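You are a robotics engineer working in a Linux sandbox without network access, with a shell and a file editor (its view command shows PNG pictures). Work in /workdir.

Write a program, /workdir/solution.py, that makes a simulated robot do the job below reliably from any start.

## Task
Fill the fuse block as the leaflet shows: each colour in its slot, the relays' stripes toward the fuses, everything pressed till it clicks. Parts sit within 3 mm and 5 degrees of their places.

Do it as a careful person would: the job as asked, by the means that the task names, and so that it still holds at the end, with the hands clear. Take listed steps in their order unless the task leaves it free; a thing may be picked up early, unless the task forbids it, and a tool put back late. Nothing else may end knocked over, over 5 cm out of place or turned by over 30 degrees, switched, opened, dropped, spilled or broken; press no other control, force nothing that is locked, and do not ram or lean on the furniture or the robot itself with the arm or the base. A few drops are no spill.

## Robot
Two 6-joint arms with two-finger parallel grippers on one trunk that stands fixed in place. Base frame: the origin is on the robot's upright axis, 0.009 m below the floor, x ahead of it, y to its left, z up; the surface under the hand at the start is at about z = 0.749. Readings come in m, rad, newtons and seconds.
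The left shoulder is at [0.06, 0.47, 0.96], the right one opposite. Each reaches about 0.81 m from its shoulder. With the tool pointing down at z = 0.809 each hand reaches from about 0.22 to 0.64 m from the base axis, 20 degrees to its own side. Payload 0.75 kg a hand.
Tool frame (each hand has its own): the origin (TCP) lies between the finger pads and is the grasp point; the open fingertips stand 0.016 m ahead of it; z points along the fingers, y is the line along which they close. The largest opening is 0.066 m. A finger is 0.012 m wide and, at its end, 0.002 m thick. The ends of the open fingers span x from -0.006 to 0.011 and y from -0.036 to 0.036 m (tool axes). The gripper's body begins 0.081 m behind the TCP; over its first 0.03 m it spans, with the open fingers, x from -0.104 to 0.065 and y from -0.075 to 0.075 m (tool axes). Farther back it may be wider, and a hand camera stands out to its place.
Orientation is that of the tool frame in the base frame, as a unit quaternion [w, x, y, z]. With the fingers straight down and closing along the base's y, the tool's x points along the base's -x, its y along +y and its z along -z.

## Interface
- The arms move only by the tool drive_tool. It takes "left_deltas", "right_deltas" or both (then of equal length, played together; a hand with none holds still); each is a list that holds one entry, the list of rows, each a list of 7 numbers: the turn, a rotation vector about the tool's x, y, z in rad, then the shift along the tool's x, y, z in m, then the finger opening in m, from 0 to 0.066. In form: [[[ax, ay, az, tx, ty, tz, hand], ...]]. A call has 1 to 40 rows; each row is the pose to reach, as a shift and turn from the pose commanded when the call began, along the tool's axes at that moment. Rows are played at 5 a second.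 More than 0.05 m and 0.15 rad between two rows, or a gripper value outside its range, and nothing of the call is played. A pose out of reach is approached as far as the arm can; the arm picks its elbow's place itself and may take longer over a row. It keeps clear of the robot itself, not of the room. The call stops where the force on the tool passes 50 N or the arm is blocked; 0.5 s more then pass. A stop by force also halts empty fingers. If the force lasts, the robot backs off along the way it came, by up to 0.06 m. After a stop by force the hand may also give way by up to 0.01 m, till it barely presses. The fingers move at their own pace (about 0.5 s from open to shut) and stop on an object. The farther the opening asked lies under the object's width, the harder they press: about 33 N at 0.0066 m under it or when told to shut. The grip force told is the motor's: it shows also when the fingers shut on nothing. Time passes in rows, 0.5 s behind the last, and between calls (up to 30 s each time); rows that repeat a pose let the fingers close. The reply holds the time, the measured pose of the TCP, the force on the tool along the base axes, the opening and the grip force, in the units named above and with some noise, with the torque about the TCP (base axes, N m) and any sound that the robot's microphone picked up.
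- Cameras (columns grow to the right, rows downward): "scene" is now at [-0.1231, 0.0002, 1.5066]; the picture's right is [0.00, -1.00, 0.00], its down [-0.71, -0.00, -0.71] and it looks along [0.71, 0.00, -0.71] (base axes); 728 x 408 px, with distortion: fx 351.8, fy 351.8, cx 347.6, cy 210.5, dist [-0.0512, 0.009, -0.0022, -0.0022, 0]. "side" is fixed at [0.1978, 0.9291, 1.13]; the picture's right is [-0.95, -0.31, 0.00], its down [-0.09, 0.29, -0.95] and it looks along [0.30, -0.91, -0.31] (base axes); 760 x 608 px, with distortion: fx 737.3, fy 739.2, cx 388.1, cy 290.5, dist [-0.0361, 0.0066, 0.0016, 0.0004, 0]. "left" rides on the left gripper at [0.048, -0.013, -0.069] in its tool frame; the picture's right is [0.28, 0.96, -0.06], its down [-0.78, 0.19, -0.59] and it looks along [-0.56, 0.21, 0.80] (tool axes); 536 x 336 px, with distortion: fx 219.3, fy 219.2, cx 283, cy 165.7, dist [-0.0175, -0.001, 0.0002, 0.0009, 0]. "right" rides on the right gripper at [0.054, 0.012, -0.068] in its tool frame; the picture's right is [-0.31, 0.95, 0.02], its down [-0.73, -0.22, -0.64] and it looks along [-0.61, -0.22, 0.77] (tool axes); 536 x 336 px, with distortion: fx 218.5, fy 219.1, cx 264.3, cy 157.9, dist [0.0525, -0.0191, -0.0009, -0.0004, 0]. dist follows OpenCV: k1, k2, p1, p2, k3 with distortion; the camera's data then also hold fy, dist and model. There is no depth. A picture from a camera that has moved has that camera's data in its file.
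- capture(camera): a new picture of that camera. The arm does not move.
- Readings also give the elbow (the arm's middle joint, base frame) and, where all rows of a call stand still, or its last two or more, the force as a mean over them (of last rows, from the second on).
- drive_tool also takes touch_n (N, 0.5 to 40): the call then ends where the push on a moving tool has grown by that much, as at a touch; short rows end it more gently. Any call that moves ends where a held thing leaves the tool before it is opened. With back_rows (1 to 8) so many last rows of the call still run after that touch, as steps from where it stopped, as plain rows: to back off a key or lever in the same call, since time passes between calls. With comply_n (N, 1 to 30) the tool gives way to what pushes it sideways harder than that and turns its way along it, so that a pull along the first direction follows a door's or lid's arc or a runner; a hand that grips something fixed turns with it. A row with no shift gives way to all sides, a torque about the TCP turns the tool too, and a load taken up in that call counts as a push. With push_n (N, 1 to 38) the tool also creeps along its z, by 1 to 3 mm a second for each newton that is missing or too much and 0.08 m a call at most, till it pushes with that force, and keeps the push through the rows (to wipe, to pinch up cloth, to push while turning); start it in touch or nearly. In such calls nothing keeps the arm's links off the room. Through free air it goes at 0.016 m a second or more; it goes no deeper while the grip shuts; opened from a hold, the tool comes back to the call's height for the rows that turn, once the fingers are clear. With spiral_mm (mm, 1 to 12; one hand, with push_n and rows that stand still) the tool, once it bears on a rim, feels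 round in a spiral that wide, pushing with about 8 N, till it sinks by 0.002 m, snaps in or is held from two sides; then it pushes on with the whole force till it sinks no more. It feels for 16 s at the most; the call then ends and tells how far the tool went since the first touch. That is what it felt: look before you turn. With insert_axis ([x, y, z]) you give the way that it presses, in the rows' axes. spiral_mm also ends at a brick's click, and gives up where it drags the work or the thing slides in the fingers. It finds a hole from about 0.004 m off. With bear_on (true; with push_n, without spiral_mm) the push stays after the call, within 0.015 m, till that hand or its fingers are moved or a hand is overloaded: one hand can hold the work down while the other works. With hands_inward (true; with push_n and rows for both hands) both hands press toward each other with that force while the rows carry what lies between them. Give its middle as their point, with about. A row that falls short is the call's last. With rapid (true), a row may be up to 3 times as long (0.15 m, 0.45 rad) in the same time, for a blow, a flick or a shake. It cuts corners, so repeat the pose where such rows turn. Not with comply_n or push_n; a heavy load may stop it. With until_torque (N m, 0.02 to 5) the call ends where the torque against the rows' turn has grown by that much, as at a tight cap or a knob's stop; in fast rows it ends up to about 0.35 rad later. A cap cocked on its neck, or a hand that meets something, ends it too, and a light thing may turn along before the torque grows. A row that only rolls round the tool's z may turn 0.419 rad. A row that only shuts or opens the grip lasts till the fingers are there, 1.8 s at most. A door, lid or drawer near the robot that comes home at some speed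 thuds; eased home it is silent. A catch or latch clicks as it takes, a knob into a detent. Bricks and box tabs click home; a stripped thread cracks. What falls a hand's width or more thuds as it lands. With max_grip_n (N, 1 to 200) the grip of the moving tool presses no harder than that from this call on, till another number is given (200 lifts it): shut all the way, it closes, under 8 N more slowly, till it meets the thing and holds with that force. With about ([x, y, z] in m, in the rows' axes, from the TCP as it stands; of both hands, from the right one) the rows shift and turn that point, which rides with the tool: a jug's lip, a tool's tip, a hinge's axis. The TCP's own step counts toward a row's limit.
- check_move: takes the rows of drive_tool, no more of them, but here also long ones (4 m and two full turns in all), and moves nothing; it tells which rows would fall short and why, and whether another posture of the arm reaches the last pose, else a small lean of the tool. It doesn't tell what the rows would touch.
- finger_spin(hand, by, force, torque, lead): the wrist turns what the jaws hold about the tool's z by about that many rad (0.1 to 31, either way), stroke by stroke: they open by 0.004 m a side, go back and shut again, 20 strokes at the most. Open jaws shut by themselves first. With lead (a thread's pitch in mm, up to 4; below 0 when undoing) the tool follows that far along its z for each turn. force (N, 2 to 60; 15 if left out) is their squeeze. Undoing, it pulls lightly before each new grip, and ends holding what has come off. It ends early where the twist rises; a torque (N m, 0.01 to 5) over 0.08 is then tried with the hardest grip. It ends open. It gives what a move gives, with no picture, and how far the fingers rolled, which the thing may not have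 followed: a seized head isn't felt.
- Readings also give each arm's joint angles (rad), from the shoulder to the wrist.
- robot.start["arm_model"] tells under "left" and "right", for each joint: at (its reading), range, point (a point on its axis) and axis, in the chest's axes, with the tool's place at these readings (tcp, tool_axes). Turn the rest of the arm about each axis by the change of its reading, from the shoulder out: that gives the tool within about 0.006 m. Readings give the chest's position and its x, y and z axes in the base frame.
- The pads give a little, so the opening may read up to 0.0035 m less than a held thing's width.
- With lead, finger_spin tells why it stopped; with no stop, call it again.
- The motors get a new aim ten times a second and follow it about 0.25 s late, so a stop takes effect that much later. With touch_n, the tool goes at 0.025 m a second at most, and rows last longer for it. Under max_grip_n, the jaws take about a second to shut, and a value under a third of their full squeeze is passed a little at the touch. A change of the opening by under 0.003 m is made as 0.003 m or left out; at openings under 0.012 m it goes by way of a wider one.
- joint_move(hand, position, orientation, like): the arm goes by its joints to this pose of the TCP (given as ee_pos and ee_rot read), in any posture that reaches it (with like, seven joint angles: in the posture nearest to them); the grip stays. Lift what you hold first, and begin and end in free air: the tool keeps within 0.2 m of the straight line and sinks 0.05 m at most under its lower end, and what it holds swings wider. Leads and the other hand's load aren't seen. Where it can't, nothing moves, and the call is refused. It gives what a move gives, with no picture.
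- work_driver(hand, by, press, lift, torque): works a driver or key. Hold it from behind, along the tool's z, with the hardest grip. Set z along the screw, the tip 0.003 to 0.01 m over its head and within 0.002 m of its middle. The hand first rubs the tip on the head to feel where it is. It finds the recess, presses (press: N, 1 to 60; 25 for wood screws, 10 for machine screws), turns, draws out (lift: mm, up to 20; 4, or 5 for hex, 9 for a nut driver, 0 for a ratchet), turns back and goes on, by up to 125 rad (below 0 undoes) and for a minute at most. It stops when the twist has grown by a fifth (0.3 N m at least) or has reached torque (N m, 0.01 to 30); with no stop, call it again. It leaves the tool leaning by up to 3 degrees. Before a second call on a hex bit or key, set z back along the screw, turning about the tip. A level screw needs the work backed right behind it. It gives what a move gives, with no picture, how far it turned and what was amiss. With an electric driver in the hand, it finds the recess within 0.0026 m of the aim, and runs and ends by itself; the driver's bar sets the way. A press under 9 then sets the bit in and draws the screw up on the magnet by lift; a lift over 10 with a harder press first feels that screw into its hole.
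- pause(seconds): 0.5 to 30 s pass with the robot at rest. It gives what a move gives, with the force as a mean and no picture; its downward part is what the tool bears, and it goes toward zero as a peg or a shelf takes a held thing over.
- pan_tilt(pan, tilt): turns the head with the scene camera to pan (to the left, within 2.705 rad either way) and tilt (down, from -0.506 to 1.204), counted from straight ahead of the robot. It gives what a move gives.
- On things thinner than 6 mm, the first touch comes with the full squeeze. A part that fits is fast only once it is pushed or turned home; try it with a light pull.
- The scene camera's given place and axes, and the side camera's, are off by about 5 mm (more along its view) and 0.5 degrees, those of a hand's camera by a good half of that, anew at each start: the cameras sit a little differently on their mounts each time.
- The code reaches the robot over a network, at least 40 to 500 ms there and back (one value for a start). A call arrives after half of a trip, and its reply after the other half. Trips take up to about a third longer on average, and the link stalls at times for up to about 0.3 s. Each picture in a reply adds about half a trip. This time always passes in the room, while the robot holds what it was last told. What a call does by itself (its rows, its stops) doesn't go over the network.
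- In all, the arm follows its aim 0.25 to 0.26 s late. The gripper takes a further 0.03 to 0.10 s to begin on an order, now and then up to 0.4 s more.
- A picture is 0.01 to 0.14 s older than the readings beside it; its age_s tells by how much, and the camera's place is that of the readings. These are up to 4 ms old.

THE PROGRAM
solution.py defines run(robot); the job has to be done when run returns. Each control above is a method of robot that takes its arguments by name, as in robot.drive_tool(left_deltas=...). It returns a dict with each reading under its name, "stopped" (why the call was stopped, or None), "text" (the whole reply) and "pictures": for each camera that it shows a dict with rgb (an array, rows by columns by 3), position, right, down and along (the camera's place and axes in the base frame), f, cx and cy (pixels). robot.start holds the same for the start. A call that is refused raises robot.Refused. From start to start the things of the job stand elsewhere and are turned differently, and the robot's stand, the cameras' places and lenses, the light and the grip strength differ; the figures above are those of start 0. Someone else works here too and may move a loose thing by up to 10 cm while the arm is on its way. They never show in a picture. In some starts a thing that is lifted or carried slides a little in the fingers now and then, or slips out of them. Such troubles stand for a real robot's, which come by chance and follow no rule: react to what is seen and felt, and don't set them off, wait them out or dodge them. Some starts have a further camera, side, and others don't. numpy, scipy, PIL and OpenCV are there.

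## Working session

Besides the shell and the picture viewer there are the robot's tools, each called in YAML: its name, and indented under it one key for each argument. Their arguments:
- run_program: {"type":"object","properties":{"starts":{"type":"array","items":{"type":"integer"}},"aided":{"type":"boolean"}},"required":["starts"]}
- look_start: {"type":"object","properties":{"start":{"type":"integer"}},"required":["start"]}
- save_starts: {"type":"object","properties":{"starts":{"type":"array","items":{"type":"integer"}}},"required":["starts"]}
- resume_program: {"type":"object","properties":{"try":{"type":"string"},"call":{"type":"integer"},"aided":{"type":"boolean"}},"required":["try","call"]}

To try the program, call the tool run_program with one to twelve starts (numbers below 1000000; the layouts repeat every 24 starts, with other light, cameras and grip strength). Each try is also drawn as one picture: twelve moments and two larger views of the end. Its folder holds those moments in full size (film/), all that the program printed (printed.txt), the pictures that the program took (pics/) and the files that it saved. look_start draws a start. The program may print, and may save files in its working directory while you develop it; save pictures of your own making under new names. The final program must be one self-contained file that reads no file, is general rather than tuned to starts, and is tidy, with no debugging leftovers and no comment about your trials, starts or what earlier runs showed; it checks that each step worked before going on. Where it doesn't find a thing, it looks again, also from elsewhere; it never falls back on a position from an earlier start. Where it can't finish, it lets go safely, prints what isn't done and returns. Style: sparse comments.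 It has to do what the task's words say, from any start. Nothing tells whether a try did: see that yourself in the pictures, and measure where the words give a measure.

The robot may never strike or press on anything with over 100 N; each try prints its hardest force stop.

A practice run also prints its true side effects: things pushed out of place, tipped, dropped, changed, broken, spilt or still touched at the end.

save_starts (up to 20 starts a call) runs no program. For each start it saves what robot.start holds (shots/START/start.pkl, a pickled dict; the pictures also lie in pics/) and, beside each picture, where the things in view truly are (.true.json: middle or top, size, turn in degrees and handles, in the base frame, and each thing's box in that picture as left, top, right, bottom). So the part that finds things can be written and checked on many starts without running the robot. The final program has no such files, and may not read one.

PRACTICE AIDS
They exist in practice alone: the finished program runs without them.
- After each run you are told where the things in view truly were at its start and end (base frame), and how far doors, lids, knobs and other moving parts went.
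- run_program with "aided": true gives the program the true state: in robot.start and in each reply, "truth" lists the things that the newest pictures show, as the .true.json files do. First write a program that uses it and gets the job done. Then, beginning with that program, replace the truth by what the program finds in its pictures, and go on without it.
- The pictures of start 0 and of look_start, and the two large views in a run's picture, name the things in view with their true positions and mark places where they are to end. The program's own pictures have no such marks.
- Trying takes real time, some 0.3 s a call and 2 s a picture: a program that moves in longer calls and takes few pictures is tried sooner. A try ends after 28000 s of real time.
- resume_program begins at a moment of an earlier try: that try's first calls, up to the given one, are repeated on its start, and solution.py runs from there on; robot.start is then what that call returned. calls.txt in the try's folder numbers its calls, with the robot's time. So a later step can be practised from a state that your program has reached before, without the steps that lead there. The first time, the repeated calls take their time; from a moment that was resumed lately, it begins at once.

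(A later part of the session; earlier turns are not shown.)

```bash
cd /workdir && wc -l src/*.py && cat mk.sh ed.py && cat src/20_arm.py
```

```text
   212 src/10_geometry.py
   156 src/15_shapes.py
   267 src/20_arm.py
   123 src/30_block.py
   296 src/40_rig.py
    28 src/50_trays.py
   268 src/55_parts.py
    49 src/58_leaflet.py
   193 src/60_plan.py
   223 src/70_hold.py
   273 src/80_job.py
    76 src/dbg.py
  2164 total
#!/bin/bash
# usage: mk.sh LIMIT [run call]
cd /workdir; cat src/[1-9]*.py src/dbg.py > solution.py
echo "LIMIT=${1:-999}; RESUME=$([ -n "$2" ] && echo "('$2',$3)" || echo None)" >> solution.py; python3 -m py_compile solution.py
def sub(f,a,b,n=1):
    import glob
    f=glob.glob(f'/workdir/src/{f}_*.py')[0] if isinstance(f,int) else f
    s=open(f).read(); assert a in s,(f,a); open(f,'w').write(s.replace(a,b,n))
def cut(f,a,b,new):
    import glob
    f=glob.glob(f'/workdir/src/{f}_*.py')[0] if isinstance(f,int) else f
    s=open(f).read(); i=s.index(a); j=s.index(b,i+1) if b else len(s); open(f,'w').write(s[:i]+new+s[j:])


# ---------------------------------------------------------------- the arms

UPPER_ARM, FOREARM, HAND = np.hypot(0.3, 0.05955), 0.3, 0.1997
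ELBOW_BEND = np.arctan2(0.05955, 0.3)
TOOL_AXES = np.array([[0, 0, 1.], [0, 1, 0], [-1, 0, 0]])
JOINTS = [0, 1, 3, 4, 5, 6]
TICK = 2 * np.pi / 4096
OPEN, REACH = 0.066, 0.815
# Spread of an arm's unknown errors: joint zeros, camera mount, base, elbow axis, wrist axis.
ARM_SPREAD = np.r_[[0.014] * 3, [0.04] * 3, [0.003] * 3, [0.005] * 3,
                   [0.0025] * 3, [0.003] * 2, [0.002] * 4]
STIFFNESS = np.array([150, 215, 236, 65, 70, 30])
PAD_MIDDLE = np.array([0, 0, 0.011])
SAG = np.array([0, 2.0, 2.0, 8, 7, 0]) * 1e-3
STICK = np.array([5, 4.9, 5.5, 4.5, 3.8, 5.5]) * 1e-3
STICK_PER_LOAD = np.array([0, 0.9, 0.9, 0, 0, 0]) * 1e-3
# A finger's sections: z, least and most x, inner and outer y.
FINGER = np.array([(16, -5, 6, 0, 1), (-23, -17, 19, 3, 21), (-45, -26, 27, 4, 28), (-81, -24, 24, 5, 28)]) * MM


def finger_points(depths, across=2):
    sections = np.array([np.interp(depths, FINGER[::-1, 0], column) for column in FINGER[::-1].T]).T
    return np.concatenate([grid(np.linspace(a, b, across), (c, d), [z]) for z, a, b, c, d in sections])


FINGER_BALLS = np.r_[np.insert(finger_points(np.arange(16, -9, -4) * MM, 3), 3, 0, 1),
                     np.insert(finger_points(np.array([-15, -23, -33, -45, -60]) * MM, 4), 3, 0.002, 1)]
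HAND_BALLS = np.r_[grid((-17, 8), np.linspace(-66, 66, 9), [-91], [15]), grid([-101], (-18, 0, 18), [-97], [5]),
                   grid([-109], (-18, 18), [-117], [5]), grid((-85, -50, -12), [0], [-118], [25]),
                   [(30, 0, -88, 12), (0, 0, -160, 40)]] * MM + [0, 0, 0, 0.004]


class Trouble(Exception):
    """A step did not work."""


class Arm:
    """Kinematics and motion; makes up for the joints' sag and friction."""

    def __init__(self, robot, name):
        self.robot, self.name = robot, name
        self.side = -1 if name == "left" else 1
        model = robot.start["arm_model"][name]
        self.shoulder = np.array(model["point"][1]) + robot.start["chest position"]
        self.low, self.high = np.array(model["range"])[JOINTS].T
        self.error = np.zeros(len(ARM_SPREAD))
        self.way, self.trim = np.zeros(6), np.zeros(6)
        self.grip, self.parked, self.clicked, self.hold = OPEN, False, False, None
        self.read(robot.start)
        self.aim, self.in_step = self.q, False
        self.mount = inv(self.nominal(self.q)) @ View(robot.start["pictures"][name]).given

    def chain(self, q, error=np.zeros(len(ARM_SPREAD))):
        """The joints' points and axes, and the tool's pose."""
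        s, o, q = self.side, self.shoulder + error[12:15], np.moveaxis(q + error[:6], -1, 0)
        base = rot([*error[15:17], 0]) @ rot_z(s * q[0])
        elbow = o + (base @ rot_y(q[1] + ELBOW_BEND))[..., 2] * UPPER_ARM * (1 + error[19])
        fore = base @ rot_y(q[1] + q[2] - np.pi / 2) @ rot_z(error[17])
        wrist = elbow + fore[..., 0] * FOREARM * (1 + error[20])
        rolled = fore @ rot_x(s * q[3]) @ rot_z(error[18])
        hand = rolled @ rot_y(q[4]) @ rot_x(s * q[5])
        axes = s * UP, base[..., 1], base[..., 1], s * fore[..., 0], rolled[..., 1], s * hand[..., 0]
        return (o, o, elbow, wrist, wrist, wrist), axes, pose(hand @ TOOL_AXES, wrist + hand[..., 0] * HAND)

    def nominal(self, q):
        return self.chain(q)[2]

    def tool(self, q=None, error=None):
        return self.chain(self.q if q is None else q, self.error if error is None else error)[2]

    def eye(self, error=None):
        """The camera's pose in the tool frame."""
        return self.mount @ nudge((self.error if error is None else error)[6:12])

    def rates(self, q, point=None):
        """Speed of a point on the tool, and the tool's spin, for each joint."""
        points, axes, tool = map(np.array, self.chain(q))
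        return np.r_[np.cross(axes, (tool[:3, 3] if point is None else point) - points).T, axes.T]

    def load(self, q):
        """Gravity's torque on the joints."""
        p, axes, tool = map(np.array, self.chain(q))
        torque = np.zeros(6)
        for mass, centre, n in ((1.156, p[1] + 0.68 * (p[2] - p[1]), 2), (1.42, p[2] + 0.6 * (p[3] - p[2]), 3),
                                (0.8, p[3] + 0.095 * tool[:3, 2] - 0.019 * tool[:3, 0], 6)):
            lever = centre - p[:n]
            torque[:n] += 9.81 * mass * (lever[:, 0] * axes[:n, 1] - lever[:, 1] * axes[:n, 0])
        return torque

    def joints(self, T):
        """The joint readings that go with a reading of the tool's pose."""
        w = T[..., :3, 3] - T[..., :3, 2] * HAND - self.shoulder
        a, b = UPPER_ARM, FOREARM
        d = np.clip(norm(w), 0.05, a + b - 1e-6)
        q1 = np.arctan2(norm(w[..., :2]), w[..., 2]) - np.arccos((a * a + d * d - b * b) / (2 * a * d)) - ELBOW_BEND
        q2 = np.pi - np.arccos((a * a + b * b - d * d) / (2 * a * b)) + ELBOW_BEND
        M = rot_y(np.pi / 2 - q1 - q2) @ rot_z(-heading(w)) @ T[..., :3, :3] @ TOOL_AXES.T
        return np.stack([self.side * heading(w), q1, q2, self.side * np.arctan2(M[..., 1, 0], -M[..., 2, 0]),
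                         np.arccos(np.clip(M[..., 0, 0], -1, 1)), self.side * np.arctan2(M[..., 0, 1], M[..., 0, 2])], -1)

    def slack(self, q):
        """How far a posture is from the joints' ends, a straight elbow and a straight wrist (rad)."""
        ends = np.minimum(q - self.low, self.high - q).min(-1)
        return np.minimum(ends, np.minimum((q[..., 2] - ELBOW_BEND - 0.1) / 4, (q[..., 4] - 0.1) / 2))

    def solve(self, T, rounds=2):
        """The joint readings at which the tool truly is at T; they have no slack if it can't get there."""
        aim = shifted(T, -self.error[12:15])
        for _ in range(rounds):
            aim = aim @ inv(self.tool(self.joints(aim) - self.error[:6])) @ T
        return self.joints(aim) - self.error[:6]

    def lean_to_reach(self, T):
        """Poses turned about the pads just so far that the wrist comes within reach, and by how much."""
        point = apply(T, PAD_MIDDLE)
        back, home = T[:, :3, 3] - T[:, :3, 2] * HAND - point, self.shoulder + self.error[12:15] - point
        axis, angle = unit(np.cross(back, home)), np.zeros(len(T))
        for _ in range(5):
            wrist = back * np.cos(angle)[:, None] + np.cross(axis, back) * np.sin(angle)[:, None]
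            bend = np.clip(np.arccos(unit(wrist - home)[:, 2]) - ELBOW_BEND - self.high[1] - self.error[1] + 0.025, 0.14, 1)
            reach = UPPER_ARM * np.cos(bend) + np.sqrt(FOREARM ** 2 - (UPPER_ARM * np.sin(bend)) ** 2)
            allowed = (norm(back) ** 2 + norm(home) ** 2 - reach ** 2) / (2 * norm(back) * norm(home))
            angle = np.maximum(0, np.arccos((unit(back) * unit(home)).sum(1)) - np.arccos(np.clip(allowed, -1, 1)))
        R = Rotation.from_rotvec(axis * angle[:, None]).as_matrix() @ T[:, :3, :3]
        return pose(R, point - R @ PAD_MIDDLE), angle

    def strength(self, q):
        """How hard it can push down before the shoulder's command meets the joint's end (N)."""
        return (self.high[1] - q[..., 1]) * STIFFNESS[1] / norm((self.nominal(q)[..., :3, 3] - self.shoulder)[..., :2])

    def body(self, q, opening, held=()):
        """Balls that make up the hand, what it holds and the forearm: centres and radii."""
        points, _, tool = self.chain(q, self.error)
        lens = [[*apply(self.eye(), [0, 0, -0.008]), 0.02]]
        balls = np.r_[FINGER_BALLS, FINGER_BALLS * [1, -1, 1, 1], HAND_BALLS, lens, np.pad(np.reshape(held, (-1, 3)), ((0, 0), (0, 1)))]
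        sides = np.pad(np.repeat([0.5, -0.5], len(FINGER_BALLS)), (0, len(balls) - 2 * len(FINGER_BALLS)))
        hand = apply(tool, balls[:, :3]) + np.multiply.outer(opening, sides)[..., None] * tool[..., None, :3, 1]
        fore = points[3][..., None, :] + (points[2] - points[3])[..., None, :] * np.linspace(0, 0.75, 6)[:, None]
        return np.concatenate([hand, fore], -2), np.r_[balls[:, 3], [0.04] * 6]

    def read(self, reply):
        n = self.name
        q = np.array(reply[n + "_joint angles"])[JOINTS]
        J = self.rates(q)[:3]
        miss = reply[n + "_ee_pos"] - self.nominal(q)[:3, 3]
        self.q = q + J.T @ np.linalg.solve(J @ J.T + 0.05 * np.eye(3), miss)
        self.width = reply[n + "_gripper_width"]

    def command(self, q, way=0):
        """What to ask of the motors so that joints moving this way come to rest at q."""
        load = self.load(q)
        return q + self.trim - SAG * load + way * (STICK + STICK_PER_LOAD * abs(load))

    def restart(self, q):
        """A joint move, after which the commanded posture is known exactly."""
        q = np.clip(self.command(q), self.low + 0.002, self.high - 0.002)
        T = self.nominal(q)
        x, y, z, w = Rotation.from_matrix(T[:3, :3]).as_quat().tolist()
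        try:
            self.read(self.robot.joint_move(hand=self.name, position=T[:3, 3].tolist(), orientation=[w, x, y, z],
                                            like=np.insert(q, 2, 0).tolist()))
        except self.robot.Refused:
            return
        self.aim, self.way, self.in_step = q, np.zeros(6), True

    def send(self, aims, **options):
        """Plays commanded postures; returns the reply."""
        aims = np.clip(aims, self.low + 0.002, self.high - 0.002)
        for i in range(0, len(aims), 40):
            start = self.nominal(self.aim)
            poses = [self.nominal(q) for q in aims[i:i + 40]]
            steps = np.array([gap(a, b) for a, b in zip([start] + poses, poses)])
            if norm(steps[:, :3]).max() > 0.048 or norm(steps[:, 3:]).max() > 0.14:
                options["rapid"] = True
            rows = [np.roll(gap(start, T), 3).tolist() + [float(self.grip)] for T in poses]
            self.reply = self.robot.drive_tool(**{self.name + "_deltas": [rows]}, **options)
            self.read(self.reply)
            self.aim = aims[i:i + 40][-1]
            self.clicked |= any(sound in self.reply["text"] for sound in ("snap", "click"))
            self.in_step &= "out of reach" not in self.reply["text"]
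            if self.reply["stopped"] or "now the measured" in self.reply["text"]:
                self.aim, self.in_step = self.q, False
                break
        return self.reply

    def follow(self, path, push=0.0, **options):
        """Plays postures to be reached, with a downward push on top (N)."""
        aims, q = [], self.q
        for target in path:
            moved = abs(target - q) > 0.55 * TICK
            self.way = np.where(moved, np.sign(target - q), self.way * 0.6)
            q = np.where(moved, target, q)
            aims.append(self.command(target, self.way) - min(push, self.strength(target)) * self.rates(target)[2] / STIFFNESS)
        return self.send(aims, **options)

    def posture(self, T):
        """The joint readings for a pose, leaning it into reach."""
        q = self.solve(self.lean_to_reach(T.reshape(-1, 4, 4))[0].reshape(T.shape))
        if self.slack(q).min() < 0:
            raise Trouble("out of reach")
        return q

    def line(self, T, step=0.012, **options):
        """Moves the tool straight to T."""
        start = self.tool()
        x = gap(start, T)
        n = int(np.ceil(max(norm(x[:3]), norm(x[3:]) * 0.15) / step * 1.5)) + 1
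        path = self.posture(np.array([start @ nudge(x * np.sin(np.pi / 2 * (i + 1) / n)) for i in range(n)]))
        if abs(path[-1] - self.q).max() > 2:
            raise Trouble("the wrist would have to flip")
        return self.follow(path, **options)

    def settle(self, T, tolerance, tries, step=0.012, leeway=0.002):
        """Moves to T and takes out what the joints fall short by; the height may stay off by the leeway."""
        T = self.tool(self.posture(T))
        for _ in range(tries):
            self.line(T, step)
            miss = T[:3, 3] - self.tool()[:3, 3]
            note("    settle", mm(miss))
            miss[2] *= abs(miss[2]) > leeway
            if norm(miss) < tolerance:
                break
            T = shifted(self.tool(), miss * [1, 1, 0.7])
            self.trim = self.trim + 0.3 * np.linalg.pinv(self.rates(self.q)[:3], 0.05) @ np.clip(miss, -0.003, 0.003)

    def bear_down(self, forces):
        """Pushes harder and harder, until something clicks."""
        for force in forces:
            if self.clicked or self.follow([self.q] * 2, force)["stopped"]:
                break
            note("  press", force, mm(self.hold.height() if self.hold else self.tool()[2, 3]), self.reply[self.name + "_contact_force"], self.clicked)

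    def rise(self, by):
        self.line(shifted(self.tool(), UP * by))

    def relax(self):
        """Takes the push off."""
        self.way = np.zeros(6)
        self.follow([self.q])

    def swing(self, postures, pace=1.0):
        """Moves by the joints through these postures."""
        knots, self.trim = np.array([self.q] + list(postures)), np.zeros(6)
        cost = [max(abs(b - a).max() / 0.3, norm(self.rates(a)[3:] @ (b - a)) / 0.3, norm(self.rates(b)[3:] @ (b - a)) / 0.3,
                    norm(self.rates(a)[:3] @ (b - a)) / 0.07, norm(self.rates(b)[:3] @ (b - a)) / 0.07, 1e-6) / pace
                for a, b in zip(knots, knots[1:])]
        at = np.r_[0, np.cumsum(cost)]
        n = int(np.ceil(at[-1] + 2))
        speed = np.minimum(1, np.minimum(np.arange(1, n + 1) / 2, (np.arange(n, 0, -1) - 0.7) / 2.5))
        times = np.cumsum(speed) / speed.sum() * at[-1]
        reply = self.follow(np.array([np.interp(times, at, k) for k in knots.T]).T)
        if reply["stopped"]:
            raise Trouble(reply["stopped"])
        if not self.in_step or abs(self.q - knots[-1]).max() > 0.15:
            self.restart(knots[-1])

    def jaws(self, opening, **options):
        self.grip = opening
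        return self.send([self.aim], **options)


def tool_turn(direction, tilt, camera_on_top=True):
    """Fingers leaning from straight down toward a direction."""
    flip = np.diag([1., -1, -1]) if camera_on_top else np.diag([-1., 1, -1])
    return rot_z(direction) @ rot_y(-tilt) @ flip
```

```bash
cd /workdir && cat src/70_hold.py
```

```text
# ---------------------------------------------------------------- handling a part

STEADY, SLIPPED = [0.0005, 0.0005, 0.0005, 0.003, 0.003, 0.003], [0.002, 0.0006, 0.002, 0.005, 0.02, 0.005]
PUSHES = 12, 20, 27, 33, 38, 43


class Hold:
    """A part in a hand; T is its pose in the tool frame."""

    def __init__(self, rig, part, take):
        self.rig, self.part, self.kind, self.take = rig, part, part.kind, take
        self.arm, self.T = take.arm, inv(take.grip)
        self.thinnest = 2 * self.kind.half.min() - 0.004 if take.askew else take.width - 0.005

    def pose(self):
        return self.arm.tool() @ self.T

    def pick(self):
        rig, arm, part, take = self.rig, self.arm, self.part, self.take
        rig.use(arm)
        arm.grip = take.opening
        rig.go(arm, arm.posture(shifted(part.T @ take.approach, UP * 0.034)))
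        view = rig.snap(arm)
        near, wide = (refine(self.kind.shape, [view], part.T, [0.002, 0.002, 0.0007] + [0.003] * 3, boxes=rig.fixtures(),
                             reaches=reaches, play=0.0003) for reaches in ((3, 2, 2), (7, 4, 3, 2)))
        T, share = wide if wide[1] > near[1] + 0.12 else near
        note("  hover", round(share, 2), mm(T[:3, 3] - part.T[:3, 3]), film(view, self.kind, T))
        if share < 0.3:
            raise Trouble("the part is not where it was seen")
        grasp = T @ take.approach
        arm.settle(shifted(grasp, UP * 0.018), 0.0012, 3)
        arm.settle(grasp, 0.0015, 2, 0.006, 0.001)
        arm.jaws(0.0)
        note("  shut", mm(arm.width - take.width), mm(gap(arm.tool(), grasp)))
        square = not take.askew and norm(gap(take.grip, take.approach)[3:]) < 0.1
        if not self.thinnest < arm.width < take.width + (0.003 if square else 0.011):
            arm.jaws(take.opening)
            arm.rise(0.04)
            raise Trouble("the grip missed")
        self.T = pose(p=(apply(inv(arm.tool()) @ grasp, PAD_MIDDLE) - PAD_MIDDLE) * [1, 0, 1]) @ self.T
        rig.parts.remove(part)
        arm.hold = self
        arm.rise(0.045)
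        self.feel()
        if not take.askew:
            self.examine(check_stripe=True)

    def leave(self, T):
        """Notes the part as loose again, at about this pose."""
        self.part.T, self.part.checked, self.part.failed, self.arm.hold = T, False, [], None
        self.rig.parts.append(self.part)

    def feel(self):
        """Checks that the part is still in the fingers."""
        rig, arm = self.rig, self.arm
        if arm.width < self.thinnest or "left the" in arm.reply["text"]:
            arm.jaws(0.0)
            if arm.width < 0.004:
                falls = shifted(self.pose(), -np.outer(np.arange(0, 0.5, 0.002), UP))
                room = rig.clearance((falls[:, None, :3, 3], np.array([self.kind.half[2]])), rig.fixtures())
                self.leave(falls[np.argmax(room < 0.003)])
                raise Trouble("the part slipped out")
            if arm.width < self.thinnest:
                self.thinnest = 0.004
                raise Trouble("the part has turned in the fingers")

    def carry(self, T):
        """Takes the part to a pose in free air."""
        self.rig.use(self.arm)
        try:
            self.rig.go(self.arm, self.arm.posture(T @ inv(self.T)))
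        finally:
            self.feel()

    def examine(self, check_stripe=False):
        """Measures how the part sits in the fingers; returns the view."""
        kind, view = self.kind, self.rig.snap(self.arm)
        views = [view.placed(self.arm.eye())]
        T, share = refine(kind.shape, views, self.T, STEADY, reaches=(5, 4, 3, 2), play=0.0002)
        if share < 0.6:
            slides = pose(p=PAD_MIDDLE) @ pose(rot_y(np.arange(-40, 41, 2.5) * DEG)) @ pose(p=-PAD_MIDDLE) @ self.T
            shifts = grid(np.arange(-8, 9), [0], np.arange(-8, 9)) * MM
            scores = rate(kind.shape, views, slides, shifts) - 8 * norm(shifts) - abs(np.linspace(-0.2, 0.2, len(slides)))[:, None]
            i, j = divmod(scores.argmax(), len(shifts))
            slid, better = refine(kind.shape, views, shifted(slides[i], shifts[j]), SLIPPED, play=0.0002)
            note("    wide", round(share, 2), round(better, 2), mm(gap(self.T, slid)))
            if better > share + 0.15:
                T, share = slid, better
        if check_stripe and kind is RELAY and share > 0.5:
            turned = T @ pose(rot_z(np.arange(4) * np.pi / 2))
            stripes = [Part(kind, U, share, views, ()).stripe for U in turned]
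            stripes[0] < max(stripes) and note("    stripes", np.round(stripes, 2))
            T = turned[np.argmax(stripes)] if max(stripes) > 0.3 and stripes[0] < -0.3 else T
        note("  held", round(share, 2), mm(T[:3, 3] - self.T[:3, 3]), (turn_of(T[:3, :3] @ self.T[:3, :3].T) / DEG).round(1), film(views[0], kind, T))
        self.T = T
        return view

    def release(self, play):
        arm = self.arm
        arm.jaws(min(OPEN, max(arm.width + 0.001, self.take.width) + play))
        arm.hold = None
        arm.rise(0.045)

    def set_down(self, place):
        arm = self.arm
        self.carry(shifted(place, UP * 0.03))
        arm.settle(shifted(place, UP * 0.006) @ inv(self.T), 0.002, 2)
        arm.line(shifted(place, -UP * 0.001) @ inv(self.T), 0.003)
        self.feel()
        note("  down", mm(self.pose()[:3, 3] - place[:3, 3]))
        self.leave(place)
        self.release(0.012)

    def height(self):
        """How far the part's body stands above the block."""
        return apply(self.pose(), -UP * self.kind.half[2])[2] - self.rig.state[2]

    def over(self, home, height):
        """The tool's pose that has the blades' tips over their slots."""
        goal, tips = shifted(self.rig.block() @ home, UP * height), UP * self.kind.shape.corners[:, 2].min()
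        T = goal @ inv(self.T)
        for _ in range(3):
            T = self.arm.lean_to_reach(T[None])[0][0]
            T = shifted(T, apply(goal, tips) - apply(T @ self.T, tips))
        return T

    def sight(self):
        """Measures the part and the block in one picture; False if the block is not where it should be."""
        view = self.examine()
        self.rig.unsettle_block(0.001)
        before = self.rig.state[:4].copy()
        count = self.rig.see_block(view, [apply(self.pose(), self.kind.shape.corners)])
        note("  block", count, round(self.rig.surprise, 1), mm(self.rig.state[:4] - before))
        return count > 0

    def started(self):
        note("  height", mm(self.height() - self.kind.travel), mm(apply(inv(self.rig.block() @ self.home) @ self.pose(), UP * self.kind.shape.corners[:, 2].min())[:2]), self.arm.clicked)
        return self.arm.clicked or self.height() < self.kind.travel - 0.003

    def feed(self, home):
        """Lowers the part into its socket, feeling about for it if need be; True once it has gone in a little."""
        arm, travel = self.arm, self.kind.travel
        arm.settle(self.over(home, travel + 0.0035), 0.0007, 3)
        arm.line(self.over(home, travel - 0.006), 0.002)
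        for radius in (0.0015, 0.003, 0.0045):
            if self.started():
                return True
            a = np.linspace(0, 4 * np.pi, 20)
            circle = np.c_[np.cos(a), np.sin(a), 0 * a] * radius * np.minimum(1, 1.5 * np.sin(a / 4))[:, None]
            arm.follow(arm.posture(shifted(self.over(home, travel - 0.006), circle)), 1)
        return self.started()

    def press(self):
        """Pushes the part home, turning it to and fro while its blades bind."""
        arm = self.arm
        first, step, count, free = (1, 7 * DEG, 3, 0.0035) if self.kind is CAN else (3, 2.5 * DEG, 1, 0.005)
        arm.bear_down(PUSHES[:first])
        tool, axis = arm.tool(), pose(p=self.pose()[:3, 3])
        for angle in grid(range(1, count + 1), (step, -step)).prod(1):
            if arm.clicked or self.height() < free:
                break
            arm.line(axis @ pose(rot_z(angle)) @ inv(axis) @ tool, 0.008, push=PUSHES[first - 1] * 0.7)
            note("  TWIST", round(angle / DEG), mm(self.height()))
        arm.bear_down(PUSHES[first:-1])
        arm.relax()

    def insert(self, home):
        """Puts the part into its socket, so far that it stands by itself, and lets go; True if it clicked."""
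        rig, arm, travel = self.rig, self.arm, self.kind.travel
        self.home = home
        for _ in range(2):
            self.carry(shifted(rig.block() @ home, UP * (travel + 0.036)))
            if not self.sight():
                rig.relocate_block(arm)
                self.carry(shifted(rig.block() @ home, UP * (travel + 0.036)))
            arm.line(self.over(home, travel + 0.009))
            self.feel()
            self.sight()
            arm.clicked = False
            if self.feed(home):
                self.press()
                if not arm.clicked:
                    self.feel()
                    self.examine()
                if arm.clicked or self.started() and self.pose()[2, 2] > np.cos(12 * DEG):
                    self.release(SEAT_GAP[0])
                    return arm.clicked
            note("  FAILED", film(rig.snap(arm), self.kind, self.pose()))
            arm.rise(0.03)
            rig.unsettle_block(0.003)
        raise Trouble("the part would not go in")


def tamp(rig, seat):
    """Presses on the top of the part in a seat with the shut fingertips; True if it clicks."""
    kind, options = SOCKETS[seat], []
    tips = np.outer(np.interp(TOOL_TURNS[:, 2, 0], (-0.05, 0.05), FINGER[0, 2:0:-1]), [1, 0, 0]) + UP * FINGER[0, 0]
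    top = apply(rig.block(), SEATS[seat] + UP * 2 * kind.half[2])
    poses = pose(TOOL_TURNS, top) @ pose(p=-tips)
    for arm in rig.arms:
        cost = effort(rig, arm, shifted(poses, UP * 0.004), np.zeros(len(poses)), rig.obstacles(), 0, SEAT_GAP, True)[0]
        cost += 6 * poses[:, 2, 2] + 0.3 * abs(arm.solve(poses) - arm.q).max(1)
        options.append((cost.min(), arm, inv(rig.block()) @ poses[cost.argmin()]))
    cost, arm, touch = min(options, key=lambda option: option[0])
    if np.isinf(cost):
        return False
    rig.use(arm)
    arm.grip = OPEN / 2
    rig.go(arm, arm.posture(shifted(rig.block() @ touch, UP * (kind.travel + 0.02))))
    rig.unsettle_block(0.002)
    view = rig.snap(arm)
    count = rig.see_block(view)
    note("  TAMP", count, film(view, kind, rig.block() @ homes_of(seat)[0]))
    arm.grip, arm.clicked = 0.0, False
    arm.settle(shifted(rig.block() @ touch, UP * (kind.travel + 0.002)), 0.001, 3)
    arm.line(rig.block() @ touch, 0.003)
    arm.bear_down(PUSHES[1:])
    note("  TAMPED", arm.clicked, mm(arm.tool()[:3, 3] - (rig.block() @ touch)[:3, 3]), film(rig.snap(arm), kind, rig.block() @ homes_of(seat)[0]))
    arm.relax()
    arm.rise(0.03)
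    return arm.clicked
```

```bash
cd /workdir && cat src/80_job.py src/dbg.py
```

```text
# ---------------------------------------------------------------- the job

STEPS, SEARCHES = 10, 3
SWEEP = np.array([(0.58, 0.17), (0.44, 0.17), (0.32, 0.08), (0.3, 0.28), (0.32, 0.46), (0.45, 0.33), (0.48, 0.47),
                  (0.57, 0.33), (0.66, 0.46), (0.69, 0.3), (0.64, 0.06)])


class Job:
    def __init__(self, robot):
        self.rig = Rig(robot)
        self.order, self.colours = list(range(len(SEATS))), None
        self.searches = collections.Counter()

    def set_up(self):
        rig, views = self.rig, []
        rig.locate_block()
        for arm in rig.arms:
            rig.calibrate(arm)
            views += self.sweep(arm, SWEEP * [1, -arm.side])
        overview = rig.overview()
        rig.see_block(overview)
        for view in views:
            view.T = rig.camera(view)
        rig.fit_leaflet(views + [overview])
        rig.trays = find_trays(rig, overview, views)
        self.colours = read_leaflet(rig)
        note("colours", self.colours)
        self.add_parts(views + [overview], collections.Counter(SOCKETS))
        far = [norm(place - rig.nearest_arm(place).shoulder) for place in apply(rig.block(), SEATS)]
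        # The leaflet's steps go row by row; within a row, the awkward seats come first.
        self.order.sort(key=lambda seat: (-SEATS[seat, 1], SOCKETS[seat] is not CAN, SOCKETS[seat] is CAP, -far[seat]))

    def open_seats(self):
        return [seat for seat in self.order if seat not in self.rig.seated]

    def suits(self, part, seat):
        return part.kind is SOCKETS[seat] and part.colour == self.colours[seat]

    def sweep(self, arm, spots, slant=0.0):
        rig, views = self.rig, []
        for spot in spots:
            side = UP + slant * rot_z(np.random.uniform(0, 2 * np.pi))[0]
            view = rig.look_at(arm, np.r_[spot, rig.table + 0.055], 0.2 - 0.05 * slant, side)
            if view:
                rig.see_block(view)
                views.append(view)
        return views

    def add_parts(self, views, wanted, colours=range(EDGY + 1), centre=0, radius=np.inf):
        """Looks in these views for so many more parts of each kind."""
        rig = self.rig
        for view in views:
            if view.paints is None:
                find_paints(rig, view)
        spots = [(0, WHITE, point) for shape, T in rig.trays if shape is TRAYS[1] for point in apply(T, POCKETS)]
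        spots += spot_paints(rig, views)
        if len(wanted) == 1:
            spots += [(0, WHITE, point) for point in pale_places(rig)]
        spots = [(strength, colour, point) for strength, colour, point in spots if colour in colours
                 and norm((point - centre)[:2]) < radius and norm(point - rig.nearest_arm(point).shoulder) < REACH]
        rig.parts = find_parts(rig, views, spots, wanted + collections.Counter(part.kind for part in rig.parts if part.worth > SURE))
        note("stock", *(describe(part) for part in rig.parts if norm((part.T[:3, 3] - centre)[:2]) < radius))

    def look_for(self, kind, colour, views, **where):
        """Checks the big things in an overview, then looks for one part in it and in these views."""
        rig = self.rig
        overview = rig.overview()
        if rig.see_block(overview) < 7:
            rig.search_block(overview, rig.state[:2], 0.12, rig.state[3] + np.arange(-36, 37, 3) * DEG)
        rig.trays = [next((old for old in rig.trays if unmoved(old[1], T)), (shape, T)) for shape, T in find_trays(rig, overview, views)]
        colours = (BLACK, WHITE) if colour >= BLACK else (RED, ORANGE, YELLOW) if colour <= YELLOW else (colour,)
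        self.add_parts(views + [overview], collections.Counter({kind: 1 if where else 2}), (*colours, EDGY), **where)

    def inspect(self, arm, part):
        """Measures a part from close by and returns it anew; if it is gone, looks around for it."""
        rig, point = self.rig, part.T[:3, 3]
        q, sight = rig.viewpoints(arm, point + UP * 0.004, 0.15)
        if len(q) < 20:
            q, sight = map(np.concatenate, zip((q, sight), rig.viewpoints(arm, point + UP * 0.004, 0.22, 0.4)))
        axis = unit(part.T[:3, 2 if abs(part.T[2, 2]) < 0.7 else 1] * [1, 1, 0]) * 0.8
        views, stale, found = [], 0.3 * np.random.rand(len(q)) * bool(part.failed), None
        for wish in (0, -axis, axis, np.cross(axis, UP), np.cross(UP, axis))[:len(q)]:
            i = np.argmin(norm(sight - unit(UP + wish)) + 0.12 * abs(q - arm.q).max(1) + stale)
            stale += 2 * ramp(norm(sight - sight[i]), 0.5, 0)
            views.append(rig.look(arm, q[i]))
            find_paints(rig, views[-1])
            if len(views) >= min(3, len(q)):
                shown = [view.around(point) for view in views]
                kinds = [kind for kind in KINDS if kind is part.kind or part.worth < 0.85 and part.colour in kind.colours]
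                fits = [fit_part(rig, kind, shown, point, known=part.T) for kind in kinds]
                found = max(filter(None, fits), key=lambda fit: fit.worth, default=None)
                if not found or found.worth > 0.65 and found.margin > 0.025 and found.plain:
                    break
        note(" inspect", arm.name, len(views), describe(part), "->", found and describe(found), found and mm(found.T[:3, 3] - point),
             found and round(found.margin, 2), found and round(getattr(found, "hue", 0)), *[film(view, (found or part).kind, (found or part).T) for view in views])
        rig.parts.remove(part)
        if found and max(found.worth, found.share - 0.2) > 0.55:
            found.checked, found.failed = True, part.failed
            rig.parts = [other for other in rig.parts if not found.overlaps(other)] + [found]
            if found.worth > 0.65:
                return found
        if views:
            before = list(rig.parts)
            self.add_parts(views, collections.Counter({part.kind: 1}), centre=point, radius=0.06)
            if rig.parts == sorted(before, key=lambda part: -part.worth) and found in rig.parts:
                return found
            if part.worth > 0.7 and all(other in before or other.worth < SURE for other in rig.parts):
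                ring = point[:2] + 0.07 * rot_z(np.arange(5) * 0.4 * np.pi)[:, :2, 0]
                self.look_for(part.kind, part.colour, views + self.sweep(arm, ring), centre=point, radius=0.16)
        return None

    def search(self, seat):
        """Looks again for a part that is missing: first at finds that are too many, then everywhere."""
        rig, kind = self.rig, SOCKETS[seat]
        spare = [part for part in rig.parts if not part.checked and set(part.kind.colours) & set(kind.colours)
                 and sum(self.suits(part, other) for other in self.open_seats())
                 < sum((other.kind, other.colour) == (part.kind, part.colour) for other in rig.parts)]
        for part in sorted(spare, key=lambda part: part.worth):
            if part in rig.parts:
                found = self.inspect(rig.nearest_arm(part.T[:3, 3]), part)
                if found and self.suits(found, seat):
                    return
        self.searches[seat] += 1
        views = [view for arm in rig.arms for view in
                 self.sweep(arm, SWEEP * [1, -arm.side] + np.random.uniform(-0.05, 0.05, SWEEP.shape), 0.6 * (self.searches[seat] % 2))]
        self.look_for(kind, self.colours[seat], views)

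    def sort_fuses(self):
        """Settles doubtful colours by how many of each are still wanted."""
        fuses = [part for part in self.rig.parts if part.kind is FUSE and part.worth > 0.6]
        colours = [self.colours[seat] for seat in self.open_seats() if SOCKETS[seat] is FUSE]
        misses = abs(np.subtract.outer([fuse.hue for fuse in fuses], PART_HUES[colours]))
        for i, j in zip(*linear_sum_assignment(np.minimum(misses, 30) ** 2)):
            if misses[i, j] < 17:
                fuses[i].colour = colours[j]

    def choose(self, seat):
        """The part for a seat, or None; the seats that take the same sort get their share."""
        self.sort_fuses()
        seats = self.open_seats()
        parts = [part for part in self.rig.parts if self.suits(part, seat)]
        if not parts:
            return None, None
        rivals = [other for other in seats[seats.index(seat):] if self.suits(parts[0], other)]
        parts = sorted(parts, key=lambda part: -part.worth)
        sure = sum(part.worth > 0.7 for part in parts)
        routes = [Route(self.rig, other, seats[seats.index(seat):seats.index(other)]) for other in rivals[:max(1, sure)]]
        costs = np.array([[route.start(part).cost for part in parts] for route in routes])
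        fair = np.minimum(costs, 2 * HOPELESS) + [HOPELESS * ramp(part.worth, 0.7, 0.5) for part in parts]
        fair[0] *= 1.1
        best = linear_sum_assignment(fair)[1][0]
        best = best if np.isfinite(costs[0, best]) else fair[0].argmin()
        note(" plan", *costs[0].round(1), best, describe(parts[best]))
        return parts[best], routes[0]

    def offset(self, part, seat):
        """Where a part is against its place in a seat, if it stands in that the right way round; else None."""
        home = self.rig.block() @ homes_of(seat)[0]
        miss = part.T[:3, 3] - home[:3, 3]
        stands = self.suits(part, seat) and part.kind.agree(part.T, home) and norm(miss[:2]) < 0.005
        return miss if stands and miss[2] < part.kind.travel - 0.003 else None

    def finish_seat(self, part, seat, clicked):
        """Makes sure that a part which stands in its seat is home."""
        rig, home = self.rig, homes_of(seat)[0]
        try:
            clicked = clicked or tamp(rig, seat)
        finally:
            if not clicked:
                part.T = shifted(rig.block() @ home, UP * 0.003)
                rig.parts.append(part)
        if not clicked:
            part = self.inspect(rig.nearest_arm(part.T[:3, 3]), part)
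            miss = part and self.offset(part, seat)
            note("  SILENT", miss)
            if miss is None or miss[2] > 0.002:
                return
            rig.parts.remove(part)
        rig.seated[seat] = part.kind, home
        note("SEATED", seat)

    def move(self, route, part, seat_allowed):
        """Takes a part to the route's seat or to a better place on the table."""
        take = route.start(part)
        if np.isinf(take.cost):
            raise Trouble("there is no way to grip the part")
        hold = Hold(self.rig, part, take)
        part.failed.append(take.grip)
        note(" take", round(take.cost, 1), "tilt", round(np.arccos(-(part.T @ take.approach)[2, 2]) / DEG), round(np.arccos(-take.grip[2, 2]) / DEG),
             "lean", round(norm(gap(take.grip, take.approach)[3:]) / DEG), "askew" * take.askew, mm(apply(take.grip, PAD_MIDDLE)), mm(take.width), mm(take.opening))
        try:
            hold.pick()
            home, place = route.destination(hold, seat_allowed)
            if home is not None:
                return self.finish_seat(part, route.seat, hold.insert(home))
        except Trouble as trouble:
            if not take.arm.hold:
                raise
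            note("TROUBLE", trouble)
            place = route.destination(hold, False)[1]
        hold.set_down(part.T if place is None else place)

    def clear_away(self, part):
        seat = min(self.order, key=lambda seat: (SOCKETS[seat] is not part.kind, not self.suits(part, seat), seat in self.rig.seated))
        note("CLEAR", describe(part))
        part = self.inspect(self.rig.nearest_arm(part.T[:3, 3]), part)
        if part and part.kind is SOCKETS[seat]:
            self.move(Route(self.rig, seat), part, False)

    def advance(self, seat):
        """Brings a part into a seat, or one step nearer to it."""
        rig = self.rig
        for part in rig.parts:
            x, y, z = apply(inv(rig.block()), part.T[:3, 3]) - SEATS[seat]
            if z > 0 and np.hypot(x, y) < 0.045:
                if not self.suits(part, seat):
                    return self.clear_away(part)
                route = Route(rig, seat)
                break
        else:
            part, route = self.choose(seat)
        if not part or part.checked and np.isinf(route.start(part).cost) and not route.hindrance(part):
            return self.search(seat)
        take = route.start(part)
        part = self.inspect(take.arm if np.isfinite(take.cost) else rig.nearest_arm(part.T[:3, 3]), part)
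        self.sort_fuses()
        if not part or not self.suits(part, seat):
            return
        if self.offset(part, seat) is not None and not part.failed:
            rig.parts.remove(part)
            part.failed.append(np.eye(4))
            return self.finish_seat(part, seat, False)
        hindrance = route.start(part).cost > AWKWARD and route.hindrance(part)
        if hindrance and len(hindrance.failed) < 2:
            return self.clear_away(hindrance)
        self.move(route, part, True)

    def let_go(self):
        """Puts back whatever is still in a hand."""
        for arm in self.rig.arms:
            for _ in range(2):
                with contextlib.suppress(Trouble):
                    if arm.hold:
                        arm.hold.set_down(arm.hold.part.T)
            if arm.hold:
                arm.hold.leave(arm.hold.part.T)
                arm.jaws(OPEN)

    def fill(self):
        self.searches.clear()
        for seat in self.open_seats():
            for _ in range(STEPS):
                if seat in self.rig.seated or self.searches[seat] > SEARCHES:
                    break
                checkpoint(self, seat)
                try:
                    self.advance(seat)
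                except (Trouble, self.rig.robot.Refused) as trouble:
                    note("TROUBLE", trouble)
                    self.let_go()

    def check(self):
        """Looks over the filled seats; presses down what stands proud and reopens a seat that has lost its part."""
        rig, views = self.rig, []
        for x, side in itertools.product((-0.09, 0, 0.09), (0.2, 0.9)):
            point = apply(rig.block(), [x, 0, 0.02])
            views.append(rig.look_at(rig.nearest_arm(point), point, 0.15, UP - side * rig.block()[:3, 1]))
        views = [view for view in views if view]
        for view in views:
            rig.see_block(view)
        note("final", *[film(view, FUSE, rig.block() @ homes_of(8)[0]) for view in views])


import pickle, time, traceback
np.set_printoptions(precision=4, suppress=True, linewidth=170)
LOG = []
class Spy:
    def __init__(s, robot):
        s.r = robot; s.start = robot.start; s.Refused = robot.Refused; s.truth = robot.start.get('truth'); s.n = 0; s.last=dict(robot.start); SPY[0] = s
    def __getattr__(s, name):
        def f(**kw):
            r = getattr(s.r, name)(**kw); s.n += 1
            s.truth = r.get('truth', s.truth); s.last.update(r)
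            odd = [l for l in r['text'].split('\n') if not l.startswith(('time_s', 'left_', 'right_', 'chest', 'head', 'taken', 'stops so far')) and 'joints allow' not in l]
            if odd: note('   #', name, odd)
            return r
        return f
def near(robot, p):
    t = min(robot.truth, key=lambda t: norm(np.array(t['centre']) - p) + (t['name']=='fuse block'))
    return t
def mm(v): return (np.asarray(v) * 1e3).round(1)
NOTES = []
SPY = [None]
def note(*a):
    s = SPY[0]
    line = (f"{s.n} {s.last['time_s']} " if s else '') + ' '.join(str(x) for x in a)
    if s: open('notes.txt', 'a').write(line + '\n')
    else: print(line)
import io
class Pk(pickle.Pickler):
    def persistent_id(s, o):
        if isinstance(o, type) and globals().get(o.__name__) is o and o.__module__ == Pk.__module__: return 'g:' + o.__name__
        if type(o).__name__ in ('Spy', 'Fake'): return 'robot'
        if type(o).__name__ == 'Kind': return 'k:' + o.name
    def reducer_override(s, o):
        if isinstance(o, View): return object.__new__, (View,), {k: v for k, v in o.__dict__.items() if k not in ('lab', 'edges', 'tints', 'hsv')}
        return NotImplemented
class Un(pickle.Unpickler):
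    def persistent_load(s, p): return SPY[0] if p == 'robot' else globals()[p[2:]] if p[0] == 'g' else globals()[p[2:].upper()]
import gzip
def save(o, path):
    with gzip.open(path, 'wb', 1) as f: Pk(f).dump(o)
def load(path): return Un(gzip.open(path, 'rb')).load()

FILM = []; T0 = time.time()
def describe(p): return f"{COLOURS[p.colour]}-{p.kind.name}({p.T[0,3]:.2f},{p.T[1,3]:.2f},t{np.arccos(np.clip(p.T[2,2],-1,1))/DEG:.0f},w{p.worth:.2f})"
def draw(a,shape,v,T,f=lambda u:u,col=(255,0,255)):
    u,n,w=outline(shape,v,T)
    for p in f(u[w>.1]): cv2.circle(a,tuple(np.round(np.clip(p,-999,999)*8).astype(int).tolist()),6,col,-1,cv2.LINE_AA,3)
def crop(v,p,fits=(),size=160,half=.032,text=''):
    u=v.project(p); k=size/2/(v.f[0]*half/max(.02,v.depth(p)))
    a=cv2.warpAffine(v.rgb,np.c_[np.eye(2)*k,size/2-u*k],(size,size),flags=cv2.INTER_CUBIC)
    for sh,T in fits: draw(a,sh,v,T,lambda x:(x-u)*k+size/2)
    cv2.putText(a,text,(2,12),0,.42,(0,0,0),3);cv2.putText(a,text,(2,12),0,.42,(255,255,255),1); return a
def film(view, kind, T):
    v = copy.copy(view); v.paints = None; v.arm = v.arm and v.arm.name
    v.rgb = cv2.imencode('.jpg', v.rgb, [cv2.IMWRITE_JPEG_QUALITY, 96, cv2.IMWRITE_JPEG_SAMPLING_FACTOR, cv2.IMWRITE_JPEG_SAMPLING_FACTOR_444])[1]; v.hidden = cv2.imencode('.png', v.hidden)[1]
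    FILM.append((v, kind, T)); return f'f{len(FILM)-1}'
CHECK = {}
def checkpoint(job, seat):
    note('==== seat', seat, SOCKETS[seat].name, COLOURS[job.colours[seat]], 'cpu', round(time.process_time()), 'wall', round(time.time() - T0), 'rss', __import__('resource').getrusage(0).ru_maxrss // 1024)
    f = io.BytesIO(); Pk(f).dump(job); CHECK[SPY[0].n] = f.getvalue()
    if len(CHECK) > LIMIT or SPY[0].last['time_s'] - SPY[0].start['time_s'] > 1900: raise KeyboardInterrupt
def run(robot):
    robot = Spy(robot)
    try:
        if RESUME:
            job = Un(io.BytesIO(load(f'/workdir/runs/{RESUME[0]}/check.pkl')[RESUME[1]])).load(); robot.n = RESUME[1]
            for a in job.rig.arms: a.hold = None
            if not hasattr(job, 'order'): job.order = [5, 0, 1, 2, 3, 4] + list(range(6, 18)); job.searches = collections.Counter()
        else:
            job = Job(robot); job.set_up()
        job.fill(); checkpoint(job, 0); job.check(); job.rig.use(None)
    except KeyboardInterrupt: pass
    except Exception: print(traceback.format_exc())
    finally: save(FILM, 'film.pkl'); save(CHECK, 'check.pkl')
    print('seated', len(job.rig.seated), 'steps', len(CHECK))
```

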